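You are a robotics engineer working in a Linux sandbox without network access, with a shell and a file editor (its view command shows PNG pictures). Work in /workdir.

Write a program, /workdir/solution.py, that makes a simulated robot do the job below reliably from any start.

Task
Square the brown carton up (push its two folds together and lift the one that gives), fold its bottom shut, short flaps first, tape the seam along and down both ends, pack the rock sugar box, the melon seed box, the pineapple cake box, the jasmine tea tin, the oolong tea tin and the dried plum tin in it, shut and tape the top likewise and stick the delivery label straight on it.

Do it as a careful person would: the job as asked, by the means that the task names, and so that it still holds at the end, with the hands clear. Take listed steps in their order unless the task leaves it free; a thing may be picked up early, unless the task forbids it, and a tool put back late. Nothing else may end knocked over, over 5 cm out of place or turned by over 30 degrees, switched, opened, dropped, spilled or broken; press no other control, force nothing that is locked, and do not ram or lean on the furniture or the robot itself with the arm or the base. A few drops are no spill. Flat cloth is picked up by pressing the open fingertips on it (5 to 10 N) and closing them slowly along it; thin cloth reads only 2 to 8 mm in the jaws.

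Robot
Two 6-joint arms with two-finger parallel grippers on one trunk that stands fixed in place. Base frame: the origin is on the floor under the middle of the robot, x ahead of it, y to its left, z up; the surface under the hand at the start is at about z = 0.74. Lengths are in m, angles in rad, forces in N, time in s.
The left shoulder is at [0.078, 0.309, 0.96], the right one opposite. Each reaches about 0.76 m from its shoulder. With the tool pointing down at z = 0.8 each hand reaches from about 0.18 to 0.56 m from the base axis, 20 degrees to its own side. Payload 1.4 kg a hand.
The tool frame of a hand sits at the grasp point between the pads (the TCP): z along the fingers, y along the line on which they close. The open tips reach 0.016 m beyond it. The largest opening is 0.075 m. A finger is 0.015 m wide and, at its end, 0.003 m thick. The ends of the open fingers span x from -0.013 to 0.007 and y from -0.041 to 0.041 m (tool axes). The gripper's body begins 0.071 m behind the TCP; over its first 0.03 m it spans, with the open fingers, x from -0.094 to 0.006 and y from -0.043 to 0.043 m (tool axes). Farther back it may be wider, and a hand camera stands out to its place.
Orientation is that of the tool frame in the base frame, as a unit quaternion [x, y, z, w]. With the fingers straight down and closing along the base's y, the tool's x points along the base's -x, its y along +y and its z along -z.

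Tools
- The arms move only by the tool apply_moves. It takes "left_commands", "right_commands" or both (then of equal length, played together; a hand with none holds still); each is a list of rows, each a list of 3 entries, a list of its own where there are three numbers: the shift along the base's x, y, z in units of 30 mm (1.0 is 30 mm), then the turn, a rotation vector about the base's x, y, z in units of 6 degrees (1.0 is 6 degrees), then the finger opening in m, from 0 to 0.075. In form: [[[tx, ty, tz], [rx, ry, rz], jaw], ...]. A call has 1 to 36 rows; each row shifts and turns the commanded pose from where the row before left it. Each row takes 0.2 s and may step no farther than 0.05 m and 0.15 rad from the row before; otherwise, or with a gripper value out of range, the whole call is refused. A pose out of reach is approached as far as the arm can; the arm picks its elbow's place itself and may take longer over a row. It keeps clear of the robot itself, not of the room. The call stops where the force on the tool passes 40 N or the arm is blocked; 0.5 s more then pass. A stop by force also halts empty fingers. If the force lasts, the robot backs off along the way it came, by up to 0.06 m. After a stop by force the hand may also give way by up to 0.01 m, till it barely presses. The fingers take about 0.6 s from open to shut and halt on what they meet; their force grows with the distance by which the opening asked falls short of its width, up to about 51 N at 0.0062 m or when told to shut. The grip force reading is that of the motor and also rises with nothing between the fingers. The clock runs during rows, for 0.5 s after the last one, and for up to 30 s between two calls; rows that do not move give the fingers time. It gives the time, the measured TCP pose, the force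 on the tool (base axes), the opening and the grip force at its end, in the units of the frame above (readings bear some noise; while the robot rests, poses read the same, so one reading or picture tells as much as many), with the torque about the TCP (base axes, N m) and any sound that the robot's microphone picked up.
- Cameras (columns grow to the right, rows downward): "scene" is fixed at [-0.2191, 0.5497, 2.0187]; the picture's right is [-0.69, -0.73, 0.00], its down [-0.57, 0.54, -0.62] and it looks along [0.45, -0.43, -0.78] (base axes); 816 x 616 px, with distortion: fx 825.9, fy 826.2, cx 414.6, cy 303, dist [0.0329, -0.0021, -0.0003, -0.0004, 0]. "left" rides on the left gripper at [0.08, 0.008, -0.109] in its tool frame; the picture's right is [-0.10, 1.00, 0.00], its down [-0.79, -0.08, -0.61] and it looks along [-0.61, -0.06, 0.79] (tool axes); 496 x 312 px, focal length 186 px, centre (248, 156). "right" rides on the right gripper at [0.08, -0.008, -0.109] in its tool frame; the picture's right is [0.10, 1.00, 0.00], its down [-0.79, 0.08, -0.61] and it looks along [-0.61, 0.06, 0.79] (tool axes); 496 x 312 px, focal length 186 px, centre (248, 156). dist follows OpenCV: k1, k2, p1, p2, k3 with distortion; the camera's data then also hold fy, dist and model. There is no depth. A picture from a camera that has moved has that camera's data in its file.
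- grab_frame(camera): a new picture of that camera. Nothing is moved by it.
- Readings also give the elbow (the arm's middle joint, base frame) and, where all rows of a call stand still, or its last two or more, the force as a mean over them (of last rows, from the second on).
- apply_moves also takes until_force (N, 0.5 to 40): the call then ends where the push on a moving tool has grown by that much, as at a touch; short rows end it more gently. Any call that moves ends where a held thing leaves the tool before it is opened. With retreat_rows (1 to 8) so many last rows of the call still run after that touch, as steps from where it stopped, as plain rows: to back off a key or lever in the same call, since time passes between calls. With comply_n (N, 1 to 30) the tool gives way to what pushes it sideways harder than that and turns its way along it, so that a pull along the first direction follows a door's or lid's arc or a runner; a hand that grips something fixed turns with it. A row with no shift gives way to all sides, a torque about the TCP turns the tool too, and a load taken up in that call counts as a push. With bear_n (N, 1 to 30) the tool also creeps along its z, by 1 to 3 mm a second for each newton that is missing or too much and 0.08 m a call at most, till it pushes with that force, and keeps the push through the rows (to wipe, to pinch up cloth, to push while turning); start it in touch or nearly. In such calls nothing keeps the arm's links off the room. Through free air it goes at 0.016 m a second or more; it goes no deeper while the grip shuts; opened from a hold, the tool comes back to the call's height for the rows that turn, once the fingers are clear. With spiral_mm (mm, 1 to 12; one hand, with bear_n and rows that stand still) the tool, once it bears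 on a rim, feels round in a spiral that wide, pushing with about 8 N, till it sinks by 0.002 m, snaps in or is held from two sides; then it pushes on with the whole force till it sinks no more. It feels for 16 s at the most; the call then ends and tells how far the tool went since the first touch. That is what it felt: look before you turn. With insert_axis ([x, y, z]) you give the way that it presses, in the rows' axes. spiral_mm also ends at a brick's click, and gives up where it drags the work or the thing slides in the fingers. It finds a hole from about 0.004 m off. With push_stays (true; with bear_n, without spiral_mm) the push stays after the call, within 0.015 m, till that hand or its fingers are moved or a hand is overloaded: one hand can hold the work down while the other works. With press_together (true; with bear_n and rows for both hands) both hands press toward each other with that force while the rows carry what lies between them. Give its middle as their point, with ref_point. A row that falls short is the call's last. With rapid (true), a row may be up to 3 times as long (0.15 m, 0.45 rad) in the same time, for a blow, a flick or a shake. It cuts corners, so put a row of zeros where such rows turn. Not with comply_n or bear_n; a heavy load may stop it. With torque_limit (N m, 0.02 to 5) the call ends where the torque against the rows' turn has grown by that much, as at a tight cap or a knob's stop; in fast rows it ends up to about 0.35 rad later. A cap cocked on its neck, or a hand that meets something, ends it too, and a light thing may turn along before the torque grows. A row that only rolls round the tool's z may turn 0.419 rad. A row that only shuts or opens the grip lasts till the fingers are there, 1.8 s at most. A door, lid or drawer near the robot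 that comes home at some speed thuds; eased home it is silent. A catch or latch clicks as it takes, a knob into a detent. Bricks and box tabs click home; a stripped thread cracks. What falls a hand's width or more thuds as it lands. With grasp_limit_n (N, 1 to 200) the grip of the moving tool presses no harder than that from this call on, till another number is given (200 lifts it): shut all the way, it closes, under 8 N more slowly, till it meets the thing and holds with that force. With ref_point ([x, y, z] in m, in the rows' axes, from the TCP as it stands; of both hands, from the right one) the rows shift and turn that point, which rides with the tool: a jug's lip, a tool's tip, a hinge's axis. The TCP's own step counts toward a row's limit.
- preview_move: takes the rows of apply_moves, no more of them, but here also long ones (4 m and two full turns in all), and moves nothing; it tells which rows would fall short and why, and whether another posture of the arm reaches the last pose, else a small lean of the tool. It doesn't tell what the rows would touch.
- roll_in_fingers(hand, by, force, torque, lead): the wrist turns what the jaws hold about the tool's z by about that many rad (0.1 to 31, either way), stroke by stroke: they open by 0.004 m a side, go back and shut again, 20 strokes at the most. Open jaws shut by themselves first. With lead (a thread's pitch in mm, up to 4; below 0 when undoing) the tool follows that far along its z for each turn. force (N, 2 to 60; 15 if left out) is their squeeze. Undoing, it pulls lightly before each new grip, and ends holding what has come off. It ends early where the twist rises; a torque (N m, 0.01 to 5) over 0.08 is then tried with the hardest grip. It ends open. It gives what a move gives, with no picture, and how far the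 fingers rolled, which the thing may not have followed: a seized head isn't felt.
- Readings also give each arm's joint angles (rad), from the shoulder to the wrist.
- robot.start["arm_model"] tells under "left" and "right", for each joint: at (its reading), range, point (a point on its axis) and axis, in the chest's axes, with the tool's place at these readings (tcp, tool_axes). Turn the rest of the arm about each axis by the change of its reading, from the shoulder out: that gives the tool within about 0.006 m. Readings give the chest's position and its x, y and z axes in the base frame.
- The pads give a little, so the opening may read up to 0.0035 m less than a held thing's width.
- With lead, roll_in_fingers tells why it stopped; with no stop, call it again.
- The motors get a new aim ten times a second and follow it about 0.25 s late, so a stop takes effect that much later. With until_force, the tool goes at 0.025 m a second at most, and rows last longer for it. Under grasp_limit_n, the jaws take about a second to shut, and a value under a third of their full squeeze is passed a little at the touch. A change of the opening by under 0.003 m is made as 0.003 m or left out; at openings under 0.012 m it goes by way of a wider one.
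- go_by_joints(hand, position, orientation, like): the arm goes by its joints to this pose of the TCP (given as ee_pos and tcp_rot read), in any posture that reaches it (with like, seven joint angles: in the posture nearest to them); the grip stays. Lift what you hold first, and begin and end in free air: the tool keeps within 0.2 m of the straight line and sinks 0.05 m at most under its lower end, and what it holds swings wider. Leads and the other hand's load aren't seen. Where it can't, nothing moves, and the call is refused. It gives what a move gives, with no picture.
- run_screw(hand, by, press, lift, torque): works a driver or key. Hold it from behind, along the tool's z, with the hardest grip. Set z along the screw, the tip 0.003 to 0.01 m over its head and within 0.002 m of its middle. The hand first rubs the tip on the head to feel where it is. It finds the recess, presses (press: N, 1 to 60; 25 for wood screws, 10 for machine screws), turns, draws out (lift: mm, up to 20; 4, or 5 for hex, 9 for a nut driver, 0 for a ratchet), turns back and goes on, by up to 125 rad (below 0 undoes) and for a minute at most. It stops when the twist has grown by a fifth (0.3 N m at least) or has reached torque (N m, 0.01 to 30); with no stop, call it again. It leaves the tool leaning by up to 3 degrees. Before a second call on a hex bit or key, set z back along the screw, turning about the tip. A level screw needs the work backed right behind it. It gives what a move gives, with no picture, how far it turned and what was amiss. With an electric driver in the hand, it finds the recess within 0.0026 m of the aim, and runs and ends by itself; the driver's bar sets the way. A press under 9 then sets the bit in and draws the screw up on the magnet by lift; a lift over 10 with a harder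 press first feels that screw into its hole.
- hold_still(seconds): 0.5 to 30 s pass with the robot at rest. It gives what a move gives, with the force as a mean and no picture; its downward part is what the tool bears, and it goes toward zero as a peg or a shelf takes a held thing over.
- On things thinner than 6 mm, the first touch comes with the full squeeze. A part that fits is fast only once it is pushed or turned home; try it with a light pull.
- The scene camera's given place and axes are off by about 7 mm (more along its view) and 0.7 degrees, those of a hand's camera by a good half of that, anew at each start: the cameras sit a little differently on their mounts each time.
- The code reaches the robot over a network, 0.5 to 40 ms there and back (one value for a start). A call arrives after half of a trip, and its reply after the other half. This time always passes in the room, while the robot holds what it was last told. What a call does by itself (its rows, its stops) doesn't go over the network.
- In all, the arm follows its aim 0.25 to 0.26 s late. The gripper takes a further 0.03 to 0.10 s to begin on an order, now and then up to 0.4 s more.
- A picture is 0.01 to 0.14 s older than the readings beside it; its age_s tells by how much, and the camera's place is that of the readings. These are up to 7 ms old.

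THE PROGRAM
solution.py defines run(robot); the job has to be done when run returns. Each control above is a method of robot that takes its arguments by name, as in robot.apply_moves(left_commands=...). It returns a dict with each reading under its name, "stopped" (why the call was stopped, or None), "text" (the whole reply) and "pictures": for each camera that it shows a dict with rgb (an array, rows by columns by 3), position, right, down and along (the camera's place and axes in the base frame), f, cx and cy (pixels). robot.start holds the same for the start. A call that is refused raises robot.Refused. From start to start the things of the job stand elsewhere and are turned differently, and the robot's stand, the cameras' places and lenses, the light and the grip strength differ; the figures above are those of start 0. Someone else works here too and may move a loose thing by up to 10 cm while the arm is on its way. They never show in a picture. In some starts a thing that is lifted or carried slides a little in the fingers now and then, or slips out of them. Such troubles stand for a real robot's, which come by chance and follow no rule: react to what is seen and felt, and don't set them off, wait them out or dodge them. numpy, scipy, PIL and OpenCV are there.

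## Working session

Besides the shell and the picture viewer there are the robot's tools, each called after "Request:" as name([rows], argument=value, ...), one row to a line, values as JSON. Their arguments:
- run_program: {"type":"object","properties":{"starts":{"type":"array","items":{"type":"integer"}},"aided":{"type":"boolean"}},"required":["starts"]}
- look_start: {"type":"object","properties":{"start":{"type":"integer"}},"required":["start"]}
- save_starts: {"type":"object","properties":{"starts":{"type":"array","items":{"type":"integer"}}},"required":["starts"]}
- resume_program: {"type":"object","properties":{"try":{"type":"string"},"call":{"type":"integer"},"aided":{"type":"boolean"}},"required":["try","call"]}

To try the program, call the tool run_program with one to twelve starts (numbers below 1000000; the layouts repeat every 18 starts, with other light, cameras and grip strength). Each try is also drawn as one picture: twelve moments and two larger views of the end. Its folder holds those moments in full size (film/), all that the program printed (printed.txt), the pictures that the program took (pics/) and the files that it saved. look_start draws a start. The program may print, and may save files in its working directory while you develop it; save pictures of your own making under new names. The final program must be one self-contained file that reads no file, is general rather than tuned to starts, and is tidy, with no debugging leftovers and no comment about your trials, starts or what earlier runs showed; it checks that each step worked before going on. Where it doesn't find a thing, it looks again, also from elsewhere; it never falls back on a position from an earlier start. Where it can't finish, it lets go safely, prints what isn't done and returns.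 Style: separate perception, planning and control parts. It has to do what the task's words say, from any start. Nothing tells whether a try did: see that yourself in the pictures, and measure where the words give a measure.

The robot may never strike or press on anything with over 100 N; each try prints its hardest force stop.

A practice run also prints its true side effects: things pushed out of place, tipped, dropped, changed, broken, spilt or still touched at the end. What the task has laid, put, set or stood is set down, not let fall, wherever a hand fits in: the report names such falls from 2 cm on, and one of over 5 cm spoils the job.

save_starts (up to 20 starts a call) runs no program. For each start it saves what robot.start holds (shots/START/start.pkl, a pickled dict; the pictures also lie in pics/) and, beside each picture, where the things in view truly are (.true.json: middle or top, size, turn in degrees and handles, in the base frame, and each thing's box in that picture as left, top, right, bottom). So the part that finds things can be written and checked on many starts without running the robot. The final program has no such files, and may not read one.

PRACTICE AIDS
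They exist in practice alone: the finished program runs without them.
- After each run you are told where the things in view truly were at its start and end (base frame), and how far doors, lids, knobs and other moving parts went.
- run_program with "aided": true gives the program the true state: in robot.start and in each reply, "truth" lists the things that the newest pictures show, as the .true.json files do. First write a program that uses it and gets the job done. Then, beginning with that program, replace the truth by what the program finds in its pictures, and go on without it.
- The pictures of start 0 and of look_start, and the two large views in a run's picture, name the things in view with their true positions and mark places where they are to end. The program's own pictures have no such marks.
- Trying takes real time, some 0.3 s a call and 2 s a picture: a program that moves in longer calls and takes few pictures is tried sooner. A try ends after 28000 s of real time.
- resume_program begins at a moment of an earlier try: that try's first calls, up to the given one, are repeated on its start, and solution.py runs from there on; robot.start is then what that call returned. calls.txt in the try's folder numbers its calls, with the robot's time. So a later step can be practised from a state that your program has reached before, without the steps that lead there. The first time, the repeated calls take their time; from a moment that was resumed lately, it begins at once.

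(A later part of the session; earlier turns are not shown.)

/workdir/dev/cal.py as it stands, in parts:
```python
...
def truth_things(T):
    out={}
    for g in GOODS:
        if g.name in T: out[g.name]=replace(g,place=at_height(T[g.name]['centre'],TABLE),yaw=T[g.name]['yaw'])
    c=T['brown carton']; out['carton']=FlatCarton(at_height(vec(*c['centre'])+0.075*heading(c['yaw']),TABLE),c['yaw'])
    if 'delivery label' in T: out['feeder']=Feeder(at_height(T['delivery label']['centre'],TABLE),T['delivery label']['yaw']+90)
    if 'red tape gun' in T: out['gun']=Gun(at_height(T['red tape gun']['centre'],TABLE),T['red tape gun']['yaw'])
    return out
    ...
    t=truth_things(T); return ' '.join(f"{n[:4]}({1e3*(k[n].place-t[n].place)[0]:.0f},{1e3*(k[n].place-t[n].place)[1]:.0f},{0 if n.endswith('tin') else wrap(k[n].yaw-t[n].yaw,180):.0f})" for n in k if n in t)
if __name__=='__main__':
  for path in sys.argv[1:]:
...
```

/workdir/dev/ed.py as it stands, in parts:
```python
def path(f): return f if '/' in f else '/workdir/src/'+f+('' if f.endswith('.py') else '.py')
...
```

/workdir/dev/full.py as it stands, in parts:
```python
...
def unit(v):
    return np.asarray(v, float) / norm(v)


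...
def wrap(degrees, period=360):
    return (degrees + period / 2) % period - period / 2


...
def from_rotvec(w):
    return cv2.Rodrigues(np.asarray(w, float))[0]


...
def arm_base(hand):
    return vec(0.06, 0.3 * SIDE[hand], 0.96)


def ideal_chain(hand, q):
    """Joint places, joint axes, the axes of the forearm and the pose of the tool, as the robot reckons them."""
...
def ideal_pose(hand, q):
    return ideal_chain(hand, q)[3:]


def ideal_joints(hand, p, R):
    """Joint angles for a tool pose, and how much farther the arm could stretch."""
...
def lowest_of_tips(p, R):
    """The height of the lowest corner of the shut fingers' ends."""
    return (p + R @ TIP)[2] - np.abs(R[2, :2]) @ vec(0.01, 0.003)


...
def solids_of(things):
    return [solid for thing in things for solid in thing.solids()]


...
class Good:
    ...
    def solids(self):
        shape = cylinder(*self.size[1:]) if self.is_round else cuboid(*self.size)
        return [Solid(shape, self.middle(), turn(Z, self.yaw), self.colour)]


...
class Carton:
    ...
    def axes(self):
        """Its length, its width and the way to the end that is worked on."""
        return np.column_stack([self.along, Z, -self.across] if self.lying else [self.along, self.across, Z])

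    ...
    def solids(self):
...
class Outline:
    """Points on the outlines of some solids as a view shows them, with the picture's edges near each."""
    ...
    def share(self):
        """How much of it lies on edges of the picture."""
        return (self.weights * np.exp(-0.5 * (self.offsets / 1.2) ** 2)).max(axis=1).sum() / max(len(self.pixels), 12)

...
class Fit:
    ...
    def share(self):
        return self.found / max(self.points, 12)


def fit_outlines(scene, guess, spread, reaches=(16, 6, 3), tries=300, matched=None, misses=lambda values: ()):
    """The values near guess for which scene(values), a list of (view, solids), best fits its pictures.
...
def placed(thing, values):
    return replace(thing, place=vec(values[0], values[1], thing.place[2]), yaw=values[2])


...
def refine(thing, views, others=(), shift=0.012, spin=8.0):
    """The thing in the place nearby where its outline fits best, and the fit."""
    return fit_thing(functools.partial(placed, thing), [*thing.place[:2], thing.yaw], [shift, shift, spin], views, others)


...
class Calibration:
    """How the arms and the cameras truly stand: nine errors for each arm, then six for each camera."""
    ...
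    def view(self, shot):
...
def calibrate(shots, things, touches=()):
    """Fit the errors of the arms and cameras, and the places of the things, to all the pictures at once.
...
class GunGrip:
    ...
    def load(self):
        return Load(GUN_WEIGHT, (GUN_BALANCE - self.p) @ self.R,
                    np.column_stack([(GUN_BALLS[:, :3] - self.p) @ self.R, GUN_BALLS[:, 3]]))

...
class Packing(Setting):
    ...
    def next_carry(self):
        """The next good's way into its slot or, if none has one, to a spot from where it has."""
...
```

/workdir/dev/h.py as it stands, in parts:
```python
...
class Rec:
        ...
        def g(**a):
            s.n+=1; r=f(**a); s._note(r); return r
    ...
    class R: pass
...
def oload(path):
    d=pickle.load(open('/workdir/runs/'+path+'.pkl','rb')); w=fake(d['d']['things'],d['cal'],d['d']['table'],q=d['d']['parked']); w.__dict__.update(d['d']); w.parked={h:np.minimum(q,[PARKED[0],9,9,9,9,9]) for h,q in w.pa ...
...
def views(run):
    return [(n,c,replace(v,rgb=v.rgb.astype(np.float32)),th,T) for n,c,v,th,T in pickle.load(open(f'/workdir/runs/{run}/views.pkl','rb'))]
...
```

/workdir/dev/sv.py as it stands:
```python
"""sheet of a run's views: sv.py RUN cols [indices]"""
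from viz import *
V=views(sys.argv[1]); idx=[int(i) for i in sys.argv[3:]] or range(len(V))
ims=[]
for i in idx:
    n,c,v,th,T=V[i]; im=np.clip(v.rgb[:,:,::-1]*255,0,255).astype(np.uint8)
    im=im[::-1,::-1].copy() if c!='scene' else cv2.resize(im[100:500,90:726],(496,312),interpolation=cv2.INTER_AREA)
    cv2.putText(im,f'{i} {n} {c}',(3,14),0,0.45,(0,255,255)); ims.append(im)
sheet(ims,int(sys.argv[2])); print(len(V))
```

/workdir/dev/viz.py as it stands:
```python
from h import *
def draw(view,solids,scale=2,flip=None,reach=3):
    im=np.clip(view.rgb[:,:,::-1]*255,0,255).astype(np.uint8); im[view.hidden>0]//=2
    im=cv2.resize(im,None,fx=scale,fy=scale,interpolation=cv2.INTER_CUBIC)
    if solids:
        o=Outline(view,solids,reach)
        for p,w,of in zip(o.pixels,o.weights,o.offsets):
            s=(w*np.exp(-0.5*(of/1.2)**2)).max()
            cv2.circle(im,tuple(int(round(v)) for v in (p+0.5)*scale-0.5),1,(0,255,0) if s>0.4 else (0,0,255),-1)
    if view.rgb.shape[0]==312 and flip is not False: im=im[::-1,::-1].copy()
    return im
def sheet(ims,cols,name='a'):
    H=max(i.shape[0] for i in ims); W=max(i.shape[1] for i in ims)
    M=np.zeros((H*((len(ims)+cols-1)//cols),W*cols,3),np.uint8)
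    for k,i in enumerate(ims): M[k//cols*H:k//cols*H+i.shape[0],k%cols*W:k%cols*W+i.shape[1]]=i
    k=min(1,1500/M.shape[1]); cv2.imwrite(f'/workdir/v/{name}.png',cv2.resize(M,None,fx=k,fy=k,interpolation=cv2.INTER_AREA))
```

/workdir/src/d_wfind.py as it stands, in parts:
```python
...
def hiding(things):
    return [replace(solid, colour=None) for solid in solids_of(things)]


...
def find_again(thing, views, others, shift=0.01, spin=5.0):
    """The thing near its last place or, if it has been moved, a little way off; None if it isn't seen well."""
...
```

```bash
cd /workdir && cat src/f5_goods.py src/j_pack.py; sed -n '/^5 turn_over/,$p' runs/110_start51/log.txt | cut -c1-150 | sed 's/ B [-0-9 ]* T [-0-9 ]*//g' | head -24
```

```text
# ======================================================================================
# Planning: the goods
# ======================================================================================

FLOOR = TABLE + 2 * BOARD + 0.001           # of the taped carton
GOOD_WEIGHT = 0.6
PADS = vec(-0.003, 0, 0.006)                # where the fingers hold a good, in the tool frame


@dataclass
class Slot:
    """A place in the carton, the pitch at which a hand fits there, and the earlier slot that it stands on.

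    The kinds tell, best first, whether tins (True) or boxes (False) are to go there.
    """
    along: float
    side: int
    pitch: float
    kinds: tuple
    below: int = None


# The left end stays empty, so that its flap can be bent in far enough to stay down.
SLOTS = [*(Slot(0.072, side, 42, ({True},)) for side in (1, -1)),
         *(Slot(0.01, side, 83, ({False}, {True})) for side in (1, -1)),
         *(Slot(0.072, side, 42, ({True, False},), below) for below, side in enumerate((1, -1)))]


@dataclass
class Carry:
    """How one hand takes a good, sets it down and leaves it, and how the good then stands."""
    hand: str
    good: Good
    taking: list
    setting: list
    leaving: list
    result: Good
    packs: bool = False


def width_across(good, grasp):
    return good.size[int(abs(grasp.R[:, 1] @ heading(good.yaw)) < 0.7)]


def grasps(good, pitches, spins=(90, 270)):
    """Ways to take a good by its upper half, each a waypoint above it and one at it.

    At a low pitch the hand's camera comes near the table, and the fingers don't get as deep.
    """
    for spin, pitch in itertools.product(range(0, 360, 15) if good.is_round else spins, pitches):
        R = aim(good.yaw + spin, pitch)
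        depth = min(0.011, good.size[2] + (R @ (CAMERA - PADS))[2] - 0.014)
        grasp = Waypoint(good.place + (good.size[2] - depth) * Z - R @ PADS, R)
        grasp.jaw = min(OPEN, width_across(good, grasp) + 0.02 + 0.01 * bool(spin % 90 and not good.is_round))
        if depth > 0.004:
            yield [grasp.shifted(0.06 * Z), grasp]


def held(good, grasp):
    """A good as the load of the hand that has taken it."""
    solid = good.solids()[0].moved(grasp.R.T, -grasp.R.T @ grasp.p)
    corners = solid.middle + solid.shape.corners[::1 + 2 * good.is_round] @ solid.axes.T
    return Load(GOOD_WEIGHT, solid.middle, np.vstack([np.column_stack([corners, 0 * corners[:, 0]]), [*solid.middle, 0.02]]))


def lowered(load, R, point, level):
    """The waypoint with the pads over a point and the load's lowest corner at a level."""
    return Waypoint(at_height(point - R @ PADS, level - (load.balls[:-1, :3] @ R[2]).min()), R)


def into_carton(hand, good, taking, carton, slot, level, flip):
    """The hand is almost as wide as the carton: it goes in along the middle, then leans to one side."""
    load, jaw = held(good, taking[-1]), width_across(good, taking[-1]) + 0.006
    R = aim(carton.yaw + flip, slot.pitch)
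    leaning = R @ turn(X, -15 * slot.side * cos(flip))
    down = [lowered(load, R, carton.point(slot.along), carton.top()[2] + FLAP + 0.025),
            lowered(load, R, carton.point(slot.along), level + 0.055),
            lowered(load, leaning, carton.point(slot.along, 0.028 * slot.side), level + 0.046),
            lowered(load, leaning, carton.point(slot.along, 0.032 * slot.side), level)]
    out = [down[3], down[3].shifted(0.03 * Z - 0.008 * slot.side * carton.across), down[1], down[0]]
    result = replace(good, place=at_height(carton.point(slot.along, 0.038 * slot.side), level), yaw=carton.yaw + 90)
    return Carry(hand, good, taking, down, [replace(w, jaw=jaw) for w in out], result, True)


def entering(carton, slot, level):
    """Ways for a hand to get in and out of a slot, with a tin as a sample."""
    sample = replace(GOODS[3], place=carton.place)
    for hand, flip in itertools.product((RIGHT, LEFT), (0, 180) if slot.pitch > 80 else (0,)):
        carry = into_carton(hand, sample, next(grasps(sample, [slot.pitch])), carton, slot, level, flip)
        yield [reach(hand, waypoint) for waypoint in carry.leaving]


def onto_table(hand, good, taking, result):
    down = [replace(riding(w, good, result), jaw=0) for w in taking]
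    return Carry(hand, good, taking, down, [replace(w, jaw=taking[0].jaw) for w in down[::-1]], result)


class PackingPlanner:
    """Finds the next move toward filling a slot. space(hand, *without) tells what is in a hand's way."""

    def __init__(self, space, carton, slot, level):
        self.space, self.carton, self.slot, self.level = space, carton, slot, level
        self.entries = []
        for legs in entering(carton, slot, level):
            hand, way = next(iter(legs[0].chains)), [w for leg in legs for (w,) in leg.chains.values()]
            if merit(space(hand, *NAMES[3:]), way, True) > 0:
                self.entries.append((hand, 180 * int(way[-1].R[:, 1] @ carton.across < 0)))

    def direct(self, good):
        """The best way to put a good straight into the slot, and its score; None if there is none."""
        top, best = 0.1, None
        for hand, flip in self.entries:
            space = self.space(hand, good.name)
            for tilt in (0, 7, -7, -13):
                for taking in grasps(good, [self.slot.pitch + tilt]) if top < 0.5 - abs(tilt) / 80 else ():
                    score = min(0.5, merit(space, taking[::-1], True)) - abs(tilt) / 80
                    if score > top:
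                        top, best = score, into_carton(hand, good, taking, self.carton, self.slot, self.level, flip)
        return best, top

    def by_way_of(self, good, spots):
        """A way to set a good down on one of the spots, from where it can go straight into the slot."""
        spaces = {hand: self.space(hand, good.name) for hand in SIDE}
        if good.is_round:
            good = replace(good, yaw=azimuth(min((good.place - arm_base(hand) for hand in SIDE), key=norm)))
        spins = [side + skew for skew in (0, 14, -14) for side in (90, 270, 0, 180)]
        takings = [(min(0.4, merit(spaces[hand], taking[::-1], True)) - taking[1].jaw, hand, taking) for hand in SIDE
                   for taking in grasps(good, (85, 100, 70, 58, 48, 42, 37, 33, 30, 27), spins)]
        takings = sorted((option for option in takings if option[0] > -0.03), key=lambda option: -option[0])[:30]
        for spot, yaw in itertools.product(spots if takings else (), range(0, 360, 30)):
            result = replace(good, place=spot, yaw=yaw)
            if any(merit(spaces[hand], taking[::-1], True) > 0.4 for hand, _ in self.entries
                   for taking in grasps(result, [self.slot.pitch])):
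                for rating, hand, taking in takings:
                    carry = onto_table(hand, good, taking, result)
                    if rating > takings[0][0] - 0.15 and merit(spaces[hand], carry.leaving, True) > rating:
                        return carry
        return None

# ======================================================================================
# The job: packing
# ======================================================================================

GOOD_GRIP = 12      # newtons


class Packing(Setting):
    def place_for_packing(self):
        def work(carton):
            return [(entering(carton, slot, FLOOR + 0.04 * (slot.below is not None)), carton) for slot in SLOTS]

        self.make_room(work, vec(0.41, -0.19, TABLE), -12, 24, 0.3)

    def free_spots(self, good):
        spots = np.array([[x, y, TABLE] for x in np.arange(0.26, 0.58, 0.02) for y in np.arange(-0.15, 0.25, 0.02)])
        room = np.min([block.distance(spots + 0.02 * Z) for block in blocks_of(self.others(good.name)) + self.fixtures]
                      + [self.table.room_at(spots)], axis=0)
        return sorted(spots[room > 0.06], key=lambda spot: norm(spot - vec(0.38, 0, TABLE)))

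    def next_carry(self):
        """The next good's way into its slot or, if none has one, to a spot from where it has."""
        slot = SLOTS[len(self.packed)]
        level = FLOOR if slot.below is None else FLOOR + self.packed[slot.below].size[2]
        planner = PackingPlanner(self.space, self.carton, slot, level)
        goods = [self.things[good.name] for good in GOODS if good.name in self.things]
        for kinds in slot.kinds:
            fitting = [good for good in goods if good.is_round in kinds]
            carry = max(map(planner.direct, fitting), key=lambda pair: pair[1], default=[None])[0] or next(
                filter(None, (planner.by_way_of(good, self.free_spots(good)) for good in fitting)), None)
            if carry:
                return carry
        raise Trouble('no way to pack the ' + ' or the '.join(good.name for good in goods))

    def take(self, carry):
        arms, hand, good = self.arms, carry.hand, carry.good
        above, grasp = carry.taking
        width = (width_across(good, grasp) - 0.006, width_across(good, grasp) + 0.004)
        self.perform([move(hand, grasp.shifted(0.02 * Z), exact=True), move(hand, grasp, speed=0.05, exact=True, slack=0.008)])
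        if not width[0] < arms.grip(hand, 0, GOOD_GRIP) < width[1]:
            raise Trouble(f'the {good.name} is not between the fingers')
        arms.load[hand] = held(good, grasp)
        self.perform([move(hand, replace(grasp, jaw=0).shifted(0.012 * Z), replace(above, jaw=0), rows=3, width=width)])
        return width

    def carry(self, carry):
        """Take a good and set it down; if its way is blocked, put it back."""
        arms, hand, name = self.arms, carry.hand, carry.good.name
        width = self.take(carry)
        del self.things[name]
        try:
            self.perform([reach(hand, carry.setting[0]),
                          *(move(hand, w, exact=True, width=width, slack=0.012) for w in carry.setting[:-1]),
                          move(hand, carry.setting[-1], speed=0.04, width=width, slack=0.018)])
        except Trouble:
            self.things[name] = carry.good
            if width[0] < arms.width(hand) < width[1]:
                self.draw_back(hand)
                self.travel(hand, replace(carry.taking[0], jaw=0), name)
                arms.go(hand, *(replace(w, jaw=0) for w in carry.taking), speed=0.05)
            raise
        arms.load[hand] = None
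        if carry.packs:
            self.packed.append(carry.result)
        else:
            self.things[name] = carry.result
        arms.grip(hand, carry.leaving[0].jaw)
        arms.go(hand, *carry.leaving[1:], speed=0.06)
        if carry.packs and not self.is_there(carry.result):
            self.things[name] = self.packed.pop()
            raise Trouble(f'the {name} is not to be seen in the carton')

    def pack_one(self):
        """Make one carry. A good that is not where it was planned for is planned for anew."""
        for _ in range(4):
            self.park()
            self.refresh()
            carry = self.next_carry()
            self.travel(carry.hand, carry.taking[0])
            seen = self.find(carry.good.name, carry.hand, from_here=True)
            seen = replace(seen, yaw=carry.good.yaw + (0 if seen.is_round else wrap(seen.yaw - carry.good.yaw, 180)))
            if norm(seen.place - carry.good.place) < 0.012 and abs(seen.yaw - carry.good.yaw) < 12 and norm(
                    self.arms.pose(carry.hand)[0] - carry.taking[0].p) < 0.05:
                return self.carry(replace(carry, good=seen, taking=[riding(w, carry.good, seen) for w in carry.taking]))
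        raise Trouble('the goods do not stay where they are seen')

    def pack(self):
        self.attempt(self.place_for_packing)
        for _ in range(4 * len(GOODS)):
            if len(self.packed) < len(GOODS):
                self.attempt(self.pack_one)
        if len(self.packed) < len(GOODS):
            raise Trouble('the goods are not all packed')
        for hand in SIDE:
            self.arms.grip(hand, OPEN, 200)
        self.attempt(self.inspect)


5 turn_over call 342 cpu 3 [ 449 -167  792] y-92 t90 sh90
   3 [ 464 -156  792] y-75 t90 sh90r e[0 1 5] F[-1  0  0]
   saw [ 314 -201  793] y-76 sh90 -4 1 0 2 | true [ 464 -156  792] y-75 t90 sh90
   3 [ 421 -113  793] y-11 t90 sh90r e[-1  1  5] F[1 0 1]
   saw [ 389 -268  793] y-11 sh90 -1 1 1 -2 | true [ 422 -114  792] y-11 t90 sh90
Trying again: the goods do not stay where they are seen.
   recover at call 428 [ 422 -114  792] y-11 t90 sh90
   saw [ 389 -268  793] y-11 sh90 0 0 0 -2 | true [ 422 -114  792] y-11 t90 sh90
Trying again: the goods do not stay where they are seen.
   recover at call 472 [ 422 -114  792] y-11 t90 sh90
   saw [ 389 -267  793] y-11 sh90 -1 0 0 -1 | true [ 422 -114  792] y-11 t90 sh90
Trying again: the goods do not stay where they are seen.
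   recover at call 516 [ 422 -114  792] y-11 t90 sh90
   saw [ 390 -268  793] y-11 sh90 -1 0 0 -2 | true [ 422 -114  792] y-11 t90 sh90
Trying again: the goods do not stay where they are seen.
   recover at call 560 [ 422 -114  792] y-11 t90 sh90
   saw [ 389 -267  793] y-11 sh90 0 0 0 -1 | true [ 422 -114  792] y-11 t90 sh90
Trying again: the goods do not stay where they are seen.
   recover at call 605 [ 422 -114  792] y-11 t90 sh90
   saw [ 390 -268  793] y-11 sh90 0 0 0 -2 | true [ 422 -114  792] y-11 t90 sh90
Trying again: the goods do not stay where they are seen.
   recover at call 649 [ 422 -114  792] y-11 t90 sh90
   saw [ 389 -268  793] y-11 sh90 0 0 0 -2 | true [ 422 -114  792] y-11 t90 sh90
Trying again: the goods do not stay where they are seen.
```

```bash
cd /workdir && cat > /tmp/t.py <<'E'
import sys; sys.path.insert(0,'dev')
from viz import *
V=views('110_start51'); print([(i,n,c[0]) for i,(n,c,*_) in enumerate(V)][-10:])
w=oload('110_start51/trouble'); c=w.next_carry(); print(c.hand,c.good.name,c.good.place,c.packs,c.taking[0].p,c.taking[0].R[:,2])
n,cam,v,th,T=[x for x in V if x[1]==c.hand][-2] if 0 else V[-3]
for i in range(-5,0):
    n,cam,v,th,T=V[i]; g=th[c.good.name]; oth=[t for k,t in th.items() if k!=g.name]
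    o=Outline(v,g.solids()+hiding(oth),3); print(i,cam,len(o.pixels),round(o.share(),2),find_again(g,[v],oth))
E
python3 /tmp/t.py; python3 dev/sv.py 110_start51 3 -5 -4 -3 -2 -1; sed -n 9,40p src/d_wfind.py; sed -n 78,100p src/d_wfind.py
```

```text
[(14, 899, 's'), (15, 901, 'r'), (16, 902, 's'), (17, 904, 's'), (18, 906, 'l'), (19, 908, 's'), (20, 910, 'r'), (21, 911, 's'), (22, 913, 's'), (23, 915, 'l')]
right oolong tea tin [0.618 0.099 0.74 ] True [0.613 0.095 0.83 ] [ 0.625  0.53  -0.574]
-5 scene 28 0.79 Good(name='oolong tea tin', colour='red', size=(0.052, 0.052, 0.04), is_round=True, place=array([0.619, 0.098, 0.74 ]), yaw=np.float64(10.070532397313226))
-4 right 48 0.18 None
-3 scene 0 0.0 None
-2 scene 28 0.73 Good(name='oolong tea tin', colour='red', size=(0.052, 0.052, 0.04), is_round=True, place=array([0.619, 0.098, 0.74 ]), yaw=np.float64(9.945819232664126))
-1 left 32 0.73 None
24
def placed(thing, values):
    return replace(thing, place=vec(values[0], values[1], thing.place[2]), yaw=values[2])


def hiding(things):
    return [replace(solid, colour=None) for solid in solids_of(things)]


def fit_thing(make, guess, spread, views, others):
    """The thing, made from values that begin with its place, whose outline fits best; and the fit.

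    Each view is allowed a small error of its own, in height and in its line of sight.
    """
    cover, thing, size = hiding(others), make(guess), len(guess)

    def scene(values):
        solids = make(values).solids() + cover
        return [(replace(view, position=view.position + error[0] * Z, centre=view.centre + error[1:]), solids)
                for view, error in zip(views, values[size:].reshape(-1, 3))]

    views = [view for view in views if any(view.shows(solid.block().corners()).any() for solid in thing.solids())]
    reach = max([view.focal[0] * 2 * spread[0] / norm(thing.place - view.position) for view in views] + [7])
    fit = fit_outlines(scene, [*guess] + [0, 0, 0] * len(views), [*spread] + [0.0015, 0.4, 0.4] * len(views),
                       (int(min(reach, 24)), 5, 3) if views else ())
    return make(fit.values), fit


def refine(thing, views, others=(), shift=0.012, spin=8.0):
    """The thing in the place nearby where its outline fits best, and the fit."""
    return fit_thing(functools.partial(placed, thing), [*thing.place[:2], thing.yaw], [shift, shift, spin], views, others)


def search(thing, views, low, high, yaws, others=(), step=0.012):
    """Look for a thing anywhere between two corners; None if it isn't seen."""
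    thing = replace(thing, place=TABLE * Z)
    spins = (-45, 0, 45, 90) if isinstance(thing, Good) and not thing.is_round else (0,)
    found = []
    for values in itertools.islice(likely_places(thing, views, low, high, yaws, step), 3):
        found += [refine(placed(thing, values + spin * Z), views, others, 0.012, 12) for spin in spins]
    found = [(candidate, fit) for candidate, fit in found if fit.share > SURE and not any(
        block.distance(candidate.place + 0.015 * Z) < 0.005 for block in blocks_of(others))]
    return max(found, key=lambda pair: pair[1].found * pair[1].share)[0] if found else None


def find_again(thing, views, others, shift=0.01, spin=5.0):
    """The thing near its last place or, if it has been moved, a little way off; None if it isn't seen well."""
    found, fit = refine(thing, views, others, shift, spin)
    if fit.share < 0.65:
        yaws = thing.yaw + (np.zeros(1) if isinstance(thing, Good) else np.arange(-48, 49, 8))
        moved = search(thing, views, thing.place - 0.15, thing.place + 0.15, yaws, others)
        if moved is not None:
            found, fit = max((found, fit), refine(moved, views, others, 0.01, 5), key=lambda pair: pair[1].share)
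    return found if fit.share > SURE and fit.found > 14 and fit.spread[:2].max() < 0.002 else None
```

View /workdir/v/a.png

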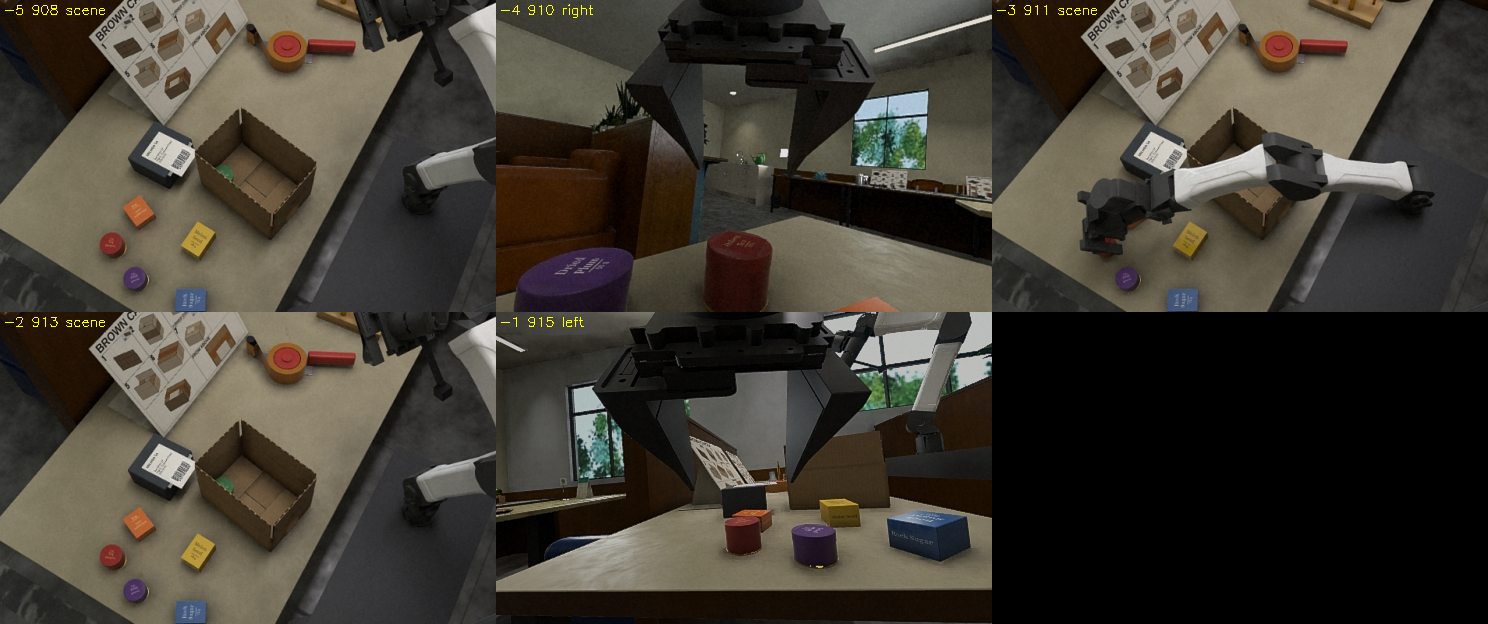

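```bash
cd /workdir && cat dev/viz.py | head -30; cat > /tmp/t.py <<'E'
import sys; sys.path.insert(0,'dev')
from viz import *
V=views('110_start51'); n,cam,v,th,T=V[-4]; g=th['oolong tea tin']; oth=[t for k,t in th.items() if k!=g.name]
for dz in (-0.008,-0.004,0,0.004,0.008):
    f,fit=refine(g,[replace(v,position=v.position+dz*Z)],oth,0.01,5); print(dz,f.place-g.place,round(fit.share,2),round(fit.found),fit.values[3:],fit.spread[:2])
im=np.clip(v.rgb[:,:,::-1]*400,0,255).astype(np.uint8); im=cv2.resize(im,None,fx=3,fy=3,interpolation=cv2.INTER_CUBIC)
for p in Outline(v,solids_of(th.values()),3).pixels: cv2.circle(im,tuple((p*3+1).astype(int)),2,(0,255,0),-1)
cv2.imwrite('v/a.png',im[:400][::-1,::-1])
d=pickle.load(open('runs/110_start51/0.pkl','rb')); x=d['cal'].values; print((x/Calibration.SPREAD).round(1).reshape(-1,9))
E
python3 /tmp/t.py
```

```text
from h import *
def draw(view,solids,scale=2,flip=None,reach=3):
    im=np.clip(view.rgb[:,:,::-1]*255,0,255).astype(np.uint8); im[view.hidden>0]//=2
    im=cv2.resize(im,None,fx=scale,fy=scale,interpolation=cv2.INTER_CUBIC)
    if solids:
        o=Outline(view,solids,reach)
        for p,w,of in zip(o.pixels,o.weights,o.offsets):
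            s=(w*np.exp(-0.5*(of/1.2)**2)).max()
            cv2.circle(im,tuple(int(round(v)) for v in (p+0.5)*scale-0.5),1,(0,255,0) if s>0.4 else (0,0,255),-1)
    if view.rgb.shape[0]==312 and flip is not False: im=im[::-1,::-1].copy()
    return im
def sheet(ims,cols,name='a'):
    H=max(i.shape[0] for i in ims); W=max(i.shape[1] for i in ims)
    M=np.zeros((H*((len(ims)+cols-1)//cols),W*cols,3),np.uint8)
    for k,i in enumerate(ims): M[k//cols*H:k//cols*H+i.shape[0],k%cols*W:k%cols*W+i.shape[1]]=i
    k=min(1,1500/M.shape[1]); cv2.imwrite(f'/workdir/v/{name}.png',cv2.resize(M,None,fx=k,fy=k,interpolation=cv2.INTER_AREA))
-0.008 [-0.001 -0.     0.   ] 0.24 12 [ 0.     0.01  -0.007] [0.001 0.001]
-0.004 [-0.001  0.     0.   ] 0.21 10 [ 0.001 -0.003 -0.025] [0.001 0.001]
0 [-0.001  0.     0.   ] 0.24 11 [ 0.     0.005 -0.027] [0.001 0.001]
0.004 [0.    0.001 0.   ] 0.28 13 [-0.    -0.001  0.001] [0.001 0.001]
0.008 [0.    0.001 0.   ] 0.73 26 [ 0.002  0.022 -0.135] [0.001 0.001]
[[ 0.1 -1.   0.1  0.8  0.4 -1.5 -0.   0.8  0.3]
 [ 0.8 -1.1  0.9 -0.6  1.4  0.2 -0.2 -0.8 -0.4]
 [-0.4 -0.3 -0.6  1.7 -0.1  0.2 -0.1 -1.  -3.2]
 [-1.9  0.8  0.4 -0.2 -0.2 -0.3  1.1 -0.4  0.7]]
```

View /workdir/v/a.png

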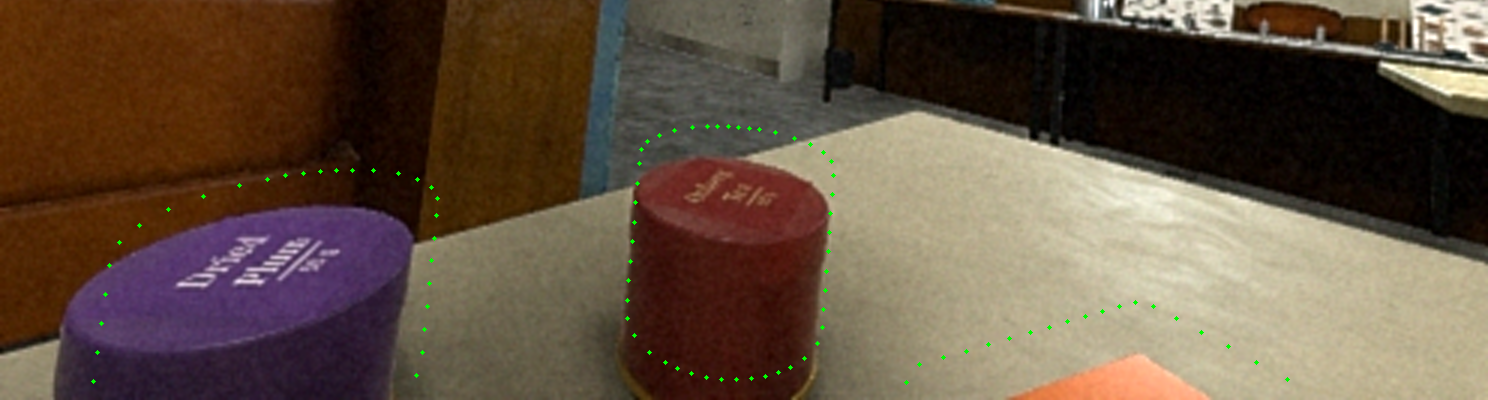

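```bash
cd /workdir && cat > dev/cal4.py <<'E'
from cal import *
def load(s,run='110'):
    shots,things,touches,T=pickle.load(open(f'/workdir/runs/{run}_start{s}/cal.pkl','rb'))
    return [replace(x,view=replace(x.view,rgb=x.view.rgb.astype(np.float32))) for x in shots],things,touches,T
def free(view,solids,foc=0):
    def scene(v):
        return [(replace(view,position=view.position+v[:3],axes=from_rotvec(v[3:6])@view.axes,focal=view.focal*(1+v[6])),solids)]
    return fit_outlines(scene,np.zeros(7),[0.01]*3+[0.02]*3+[foc or 1e-6],(8,4,3,3),300)
if __name__=='__main__':
  for s in sys.argv[1:]:
    shots,things,touches,T=load(s); cal,k,ag=calibrate(shots,things); tt={**k,**truth_things(T)}; tt['feeder']=k['feeder']
    print(s,ag,(cal.values/Calibration.SPREAD).round(1)[9:18],(cal.values/Calibration.SPREAD).round(1)[24:30])
    for sh in shots:
        v=cal.view(sh); f=free(v,solids_of(k.values()))
        if sh.camera!=LEFT: print('  ',sh.camera[0],v.position.round(2),'share %.2f>%.2f n%d'%(Outline(v,solids_of(k.values()),3).share(),f.share,f.found),(f.values[:3]*1e3).round().astype(int),(f.spread[:3]*1e3).round(1),np.degrees(f.values[3:6]).round(1), '' if sh.joints is None else np.degrees(sh.joints).round().astype(int))
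E
export OMP_NUM_THREADS=1; python3 dev/cal4.py 51 50 48
```

```text
51 {'left': 7, 'right': 7, 'scene': 1} [ 0.5 -1.1 -0.1 -0.3  1.4  0.1  0.1 -0.7 -2.1] [-0.1 -0.  -4.4 -1.8  0.6  0.4]
   s [0.16 0.23 1.88] share 0.86>0.85 n380 [0 0 0] [4.7 2.6 2.5] [ 0.  0. -0.] 
   r [ 0.37 -0.64  1.01] share 0.58>0.79 n129 [-1  7 -6] [1.8 1.6 1.1] [-1.9 -0.6 -0.1] [-31  34  82  48  91 -86]
   r [ 0.39 -0.31  0.99] share 0.56>0.78 n82 [-2 -6 -6] [2.6 1.4 1.2] [ 0.3 -0.3  0.3] [-26  10 118  36  89  84]
   r [ 0.49 -0.42  0.97] share 0.67>0.82 n104 [-2 -2 -3] [2.8 2.  1.9] [ 0.2 -0.2  0.5] [-29  52  49  71 103  65]
   r [ 0.4  -0.23  1.01] share 0.68>0.81 n165 [-3  5  2] [1.4 0.9 0.6] [-0.7 -0.4 -0.2] [ 33  11 117  37  92 -84]
   r [ 0.36 -0.17  1.  ] share 0.71>0.75 n159 [-1  0  0] [1.4 0.6 0.9] [ 0.  -0.2  0.1] [ 22  48  57  76 105  10]
   r [ 0.29 -0.05  0.99] share 0.76>0.84 n156 [ 0 -2  2] [1.  1.  0.8] [0.2 0.2 0.1] [ 23  10 117  37  89  85]
   r [0.32 0.17 0.98] share 0.79>0.84 n183 [-1 -1  1] [0.8 0.8 1. ] [ 0.2 -0.2 -0.1] [ 48  47  58  67 103 109]
50 {'left': 7, 'right': 7, 'scene': 1} [-0.1 -1.3 -1.   0.8 -0.4  2.1  0.3 -0.5 -1.7] [-1.   0.7 -0.4 -1.2 -0.8 -0.1]
   s [ 0.3  -0.94  1.48] share 0.77>0.77 n426 [0 0 0] [1.1 0.5 1.4] [-0.  0. -0.] 
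   r [ 0.18 -0.6   1.01] share 0.72>0.75 n93 [-2  2  0] [2.7 2.7 2.5] [-0.5 -0.5 -0.1] [-45  -9 135  17  90 -90]
   r [ 0.37 -0.37  0.99] share 0.73>0.76 n102 [-1  0 -2] [2.7 1.7 0.9] [-0.3 -0.1 -0. ] [-36   3 125  36  88  83]
   r [ 0.3  -0.53  1.06] share 0.77>0.78 n98 [1 0 0] [2.9 3.3 1.6] [-0.1  0.2  0.1] [-34  37  60  76 104 -19]
   r [ 0.38 -0.26  0.98] share 0.69>0.76 n136 [-1  0  3] [1.2 1.1 0.7] [-0.5  0.1 -0.1] [ 31   5 124  36  92 -84]
   r [ 0.43 -0.07  0.97] share 0.58>0.62 n86 [-1 -3  3] [0.9 1.1 0.7] [0.9 0.3 0.4] [ 20  24  97  52 104 111]
   r [ 0.34 -0.18  1.01] share 0.68>0.74 n123 [-3  1 -1] [1.6 1.1 1.1] [ 0.2 -0.6 -0.1] [25 37 75 72 90  0]
   r [0.16 0.03 0.96] share 0.84>0.86 n200 [0 2 0] [0.7 1.1 0.8] [-0.5  0.1 -0.1] [ 68  37  74  66 125  41]
48 {'left': 7, 'right': 6, 'scene': 1} [ 0.9 -2.1 -0.3 -0.8  0.5 -0.7 -0.4  0.5  1.4] [ 0.2 -1.3 -0.5  0.4  0.8  0.6]
   s [ 0.32 -0.08  1.87] share 0.85>0.85 n450 [4 0 1] [4.2 3.2 1.2] [0.  0.2 0. ] 
   r [ 0.54 -0.35  1.  ] share 0.87>0.88 n110 [ 1 -1  1] [2.5 2.5 1.6] [ 0.3  0.1 -0.2] [-21  45  64  55  89  86]
   r [ 0.48 -0.4   1.01] share 0.59>0.82 n41 [-2 -5 -6] [5.2 3.1 2.7] [ 0.9 -0.3 -0.4] [  4  28  93  43  91 -86]
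   r [ 0.33 -0.6   0.97] share 0.62>0.73 n133 [-2 -2 -4] [1.4 0.7 1.8] [ 0.8 -0.1 -0. ] [-41  52  46  75  56 -38]
   r [0.37 0.01 0.98] share 0.77>0.80 n167 [-1  2  1] [1.1 0.9 1.2] [-0.4 -0.1 -0.3] [34 57 39 67 89 43]
   r [ 0.36 -0.01  1.02] share 0.80>0.83 n136 [ 4 -3  4] [1.6 1.7 1.8] [0.5 0.8 0.2] [ 24  17 107  19  90  90]
   r [ 0.35 -0.1   1.03] share 0.85>0.88 n179 [-3  3  0] [1.4 1.8 2.1] [-0.4 -0.3 -0.3] [ 52  23  97  32 114 -49]
   r [ 0.58 -0.06  0.99] share 0.25>0.83 n138 [ 1  2 12] [2.6 1.5 1.7] [-0.6 -1.2 -0.4] [ 34  58  38  55  68 -81]
```

```bash
cd /workdir && cat > dev/cal5.py <<'E'
from cal4 import *
G=dict(tilt=[0.015]*2,gain=[0.015]*6,foc=[0.02],sag=[0.7]*3,link=[0.004]*4,j5=[0.02,0.02])
def pose(hand,q,v,x):
    s=SIDE[hand]; g=lambda k:x.get(k,np.zeros(len(G[k])))
    def raw(q):
        sg=sag(q); sg[1:4]*=1+g('sag'); pitch=q[1]+q[2]+q[3]-np.pi/2
        sg[4]+=g('j5')[0]*np.cos(q[4])*np.sin(pitch); sg[5]+=g('j5')[1]*np.sin(q[5])*np.cos(pitch)
        qq=q+v[:6]+sg+g('gain')*(q-vec(0,.5,1.5,1,1.57,0)); pl,ax,F,p,R=ideal_chain(hand,qq); l=g('link')
        p=p+l[0]*unit(pl[2]-pl[1])+l[1]*F[:,0]+l[2]*unit(pl[4]-pl[3])+l[3]*ax[1]
        E=from_rotvec(vec(*g('tilt'),0)); return arm_base(hand)+E@(p-arm_base(hand)),E@R
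    m=vec(0.38,0.15*s,0.82); sh=m+v[6:9]-raw(ideal_joints(hand,m,aim(0,90))[0])[0]
    p,R=raw(q); return p+sh,R
def run(s,groups,use_touch=True):
    shots,things,touches,T=load(s); cal,k,ag=calibrate(shots,things); tt={**k,**truth_things(T)}
    tt={n:replace(t,place=tt[n].place,yaw=t.yaw+wrap(tt[n].yaw-t.yaw,180)) if n!='feeder' else t for n,t in k.items()}
    solids=solids_of(tt.values()); outl={}
    for i,sh in enumerate(shots):
        v=cal.view(sh); f=free(v,solids); v=replace(v,position=v.position+f.values[:3],axes=from_rotvec(f.values[3:6])@v.axes); outl[i]=Outline(v,solids,3)
    for gs in groups:
      out=f'{s} {"+".join(gs):10}'
      for hand in SIDE:
        idx=[i for i,sh in enumerate(shots) if sh.camera==hand]
        sp=np.concatenate([Calibration.SPREAD[:9],Calibration.SPREAD[18:24],[.004,.004,1.5],[0.001,0.001,.5]*2]+[G[g] for g in gs])
        def ex(v):
            x={}; i=24
            for g in gs: x[g]=v[i:i+len(G[g])]; i+=len(G[g])
            return x
        def scene(v):
            x=ex(v); o=[]; t2=dict(tt)
            for j,n in enumerate(('feeder','gun','carton')): t2[n]=placed(tt[n],vec(*tt[n].place[:2],tt[n].yaw)+v[15+3*j:18+3*j])
            so=solids_of(t2.values())
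            for i in idx:
                sh=shots[i]; w=sh.view; e=v[9:15]; (p0,R0),(p,R)=ideal_pose(hand,sh.joints),pose(hand,sh.joints,v,x)
                o.append((replace(w,position=p+R@R0.T@(w.position+w.axes@e[:3]-p0),axes=R@R0.T@w.axes@from_rotvec(e[3:]),focal=w.focal*(1+x.get('foc',[0])[0])),so))
            return o
        miss=lambda v:[(lowest_of_tips(*pose(hand,q,v,ex(v)))-TABLE+TOUCH_GIVE)/0.0008 for h,q in touches if h==hand]
        f=fit_outlines(scene,0*sp,sp,(40,6,3,3),0,[outl[i] for i in idx],miss if use_touch else lambda v:())
        z=f.values/sp; out+=f' | {f.found:5.0f} pri{(z**2).sum():3.0f} t{np.round(np.array(miss(f.values))*.8).astype(int)} m{(f.values[9:12]*1e3).round().astype(int)} '+(str(z[24:].round(1)) if len(gs)<3 else '')
      print(' '.join(out.split()),flush=True)
if __name__=='__main__':
    import multiprocessing
    groups=[g.split('+') if g!='-' else [] for g in sys.argv[1].split(',')]
    def one(s): run(s,groups)
    multiprocessing.Pool(2).map(one,sys.argv[2:],1)
E
export OMP_NUM_THREADS=1; time python3 dev/cal5.py -,tilt,gain,foc,sag,link,j5 51 50 48 49 | sort -s -k1,1
```

```text
48 | 1251 pri 19 t[1 2] m[ 5 -2 7] [] | 756 pri 15 t[1 2] m[ 1 -2 -6] []
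48 tilt | 1251 pri 17 t[0 1] m[ 5 -2 7] [ 0.1 -0.3] | 775 pri 14 t[1 1] m[ 3 -1 -4] [ 0.4 -0.8]
48 gain | 1262 pri 15 t[0 0] m[ 5 -1 4] [-0.3 -0.7 -0.2 0.3 0.1 -0. ] | 875 pri 50 t[ 2 -1] m[ 1 -2 -6] [0.1 1.2 3.3 4.5 0.2 0.1]
48 foc | 1252 pri 19 t[1 2] m[ 5 -2 7] [0.] | 749 pri 13 t[1 2] m[ 2 -2 -3] [-0.5]
48 sag | 1258 pri 17 t[0 1] m[ 5 -1 5] [-0.4 0.3 -1.4] | 823 pri 73 t[4 2] m[ 2 -1 -7] [-2.2 -1.9 -7. ]
48 link | 1267 pri 18 t[0 0] m[ 5 -1 4] [-0.4 -0.5 0.5 0.2] | 811 pri 51 t[3 1] m[ 0 -2 -6] [ 1.7 0.4 4.8 -0.2]
48 j5 | 1249 pri 18 t[1 1] m[ 5 -2 7] [ 0. -0.1] | 759 pri 13 t[0 1] m[ 1 -2 -5] [-0.6 -0.1]
49 | 1090 pri 17 t[-1 -1 -2] m[-1 -2 5] [] | 756 pri 19 t[ 0 -1 -1] m[ 8 7 -1] []
49 tilt | 1094 pri 18 t[ 0 -1 -1] m[-2 -4 5] [0.5 0.3] | 769 pri 15 t[ 0 0 -1] m[ 8 7 -1] [-0.1 -0.5]
49 gain | 1115 pri 16 t[ 0 0 -1] m[-1 -3 5] [ 0.1 -0.3 0.2 0.4 -0. 0. ] | 802 pri 19 t[0 0 0] m[7 5 0] [ 0.1 -0.2 0.2 0.1 -1. 0. ]
49 foc | 1093 pri 17 t[-1 -1 -2] m[-2 -2 4] [0.2] | 762 pri 19 t[ 0 -1 -1] m[ 9 7 -2] [0.2]
49 sag | 1111 pri 17 t[ 0 0 -1] m[-2 -3 5] [-0.9 0.5 -0.5] | 789 pri 21 t[ 0 -1 -1] m[ 8 6 -1] [-1.2 0.7 -0.9]
49 link | 1106 pri 20 t[ 0 0 -1] m[-1 -4 6] [ 0.6 0.4 0.4 -0.3] | 791 pri 27 t[ 1 -1 -1] m[ 8 7 -1] [0.7 0. 2.3 0.7]
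49 j5 | 1096 pri 17 t[ 0 0 -1] m[-1 -4 6] [ 0.4 -0. ] | 788 pri 19 t[1 0 0] m[7 5 1] [ 1.1 -0.6]
50 | 1061 pri 19 t[ 0 -1 1] m[-1 4 -5] [] | 765 pri 15 t[ 0 -2 -5] m[-3 -1 1] []
50 tilt | 1062 pri 22 t[ 0 -1 1] m[-2 3 -5] [0.4 0.3] | 771 pri 15 t[-1 -2 -2] m[-3 -1 1] [-0.4 0.1]
50 gain | 1091 pri 19 t[ 0 -1 1] m[-2 4 -5] [ 0. -0.2 0.4 0.4 0.6 0. ] | 806 pri 24 t[ 0 0 -1] m[-3 1 0] [ 0.4 -1.7 -1. -0.4 -0. -0.1]
50 foc | 1064 pri 20 t[ 0 -1 1] m[-1 4 -6] [0.2] | 773 pri 15 t[ 0 -2 -4] m[-3 -1 -2] [0.7]
50 sag | 1088 pri 19 t[ 0 -1 1] m[-2 3 -5] [-1. 0.1 0.5] | 776 pri 23 t[-1 -1 -3] m[-3 -2 2] [-0.5 1.1 1.7]
50 link | 1083 pri 22 t[-1 -1 2] m[-2 2 -4] [ 0.8 0.4 -0.2 -0.4] | 786 pri 21 t[ 0 -1 -3] m[-4 -2 3] [-0.4 0.5 -2. 0.9]
50 j5 | 1061 pri 19 t[ 0 -1 1] m[-1 4 -5] [-0.1 -0.1] | 777 pri 23 t[ 0 -1 -3] m[-3 -2 2] [ 0.9 -0.4]
51 | 1070 pri 25 t[0 0 0] m[-1 -1 -2] [] | 838 pri 36 t[ 0 -1 -1] m[ -1 -4 -14] []
51 tilt | 1089 pri 23 t[ 0 0 -1] m[-2 -2 -2] [ 0.4 -0.7] | 929 pri 25 t[ 1 0 -2] m[ -1 -4 -11] [0.8 0.2]
51 gain | 1091 pri 27 t[ 1 0 -1] m[-2 -1 -3] [0. 0.1 0.5 0.7 0.2 0.1] | 849 pri 35 t[ 0 -1 0] m[ -1 -5 -12] [-0.2 0.5 0.3 -0.1 -1.2 0.1]
51 foc | 1070 pri 24 t[0 0 0] m[-1 -2 -1] [-0.2] | 835 pri 31 t[ 0 -1 -1] m[ -1 -4 -13] [-0.3]
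51 sag | 1074 pri 25 t[0 1 1] m[-1 -2 -2] [-0.5 -0.4 -0.2] | 843 pri 37 t[ 1 -1 -1] m[ -1 -4 -14] [-0.1 0.5 -0.8]
51 link | 1081 pri 26 t[0 1 0] m[-1 -2 -2] [ 0.6 -0.2 0.2 0.1] | 843 pri 36 t[ 0 -1 -1] m[ -1 -4 -14] [ 0.7 -0.5 0.6 0.3]
51 j5 | 1077 pri 25 t[0 0 0] m[-1 -1 -2] [-0.1 0.2] | 853 pri 35 t[ 1 -1 0] m[ -1 -4 -13] [0.7 0.6]
real	0m30.195s
user	0m58.891s
sys	0m0.370s
```

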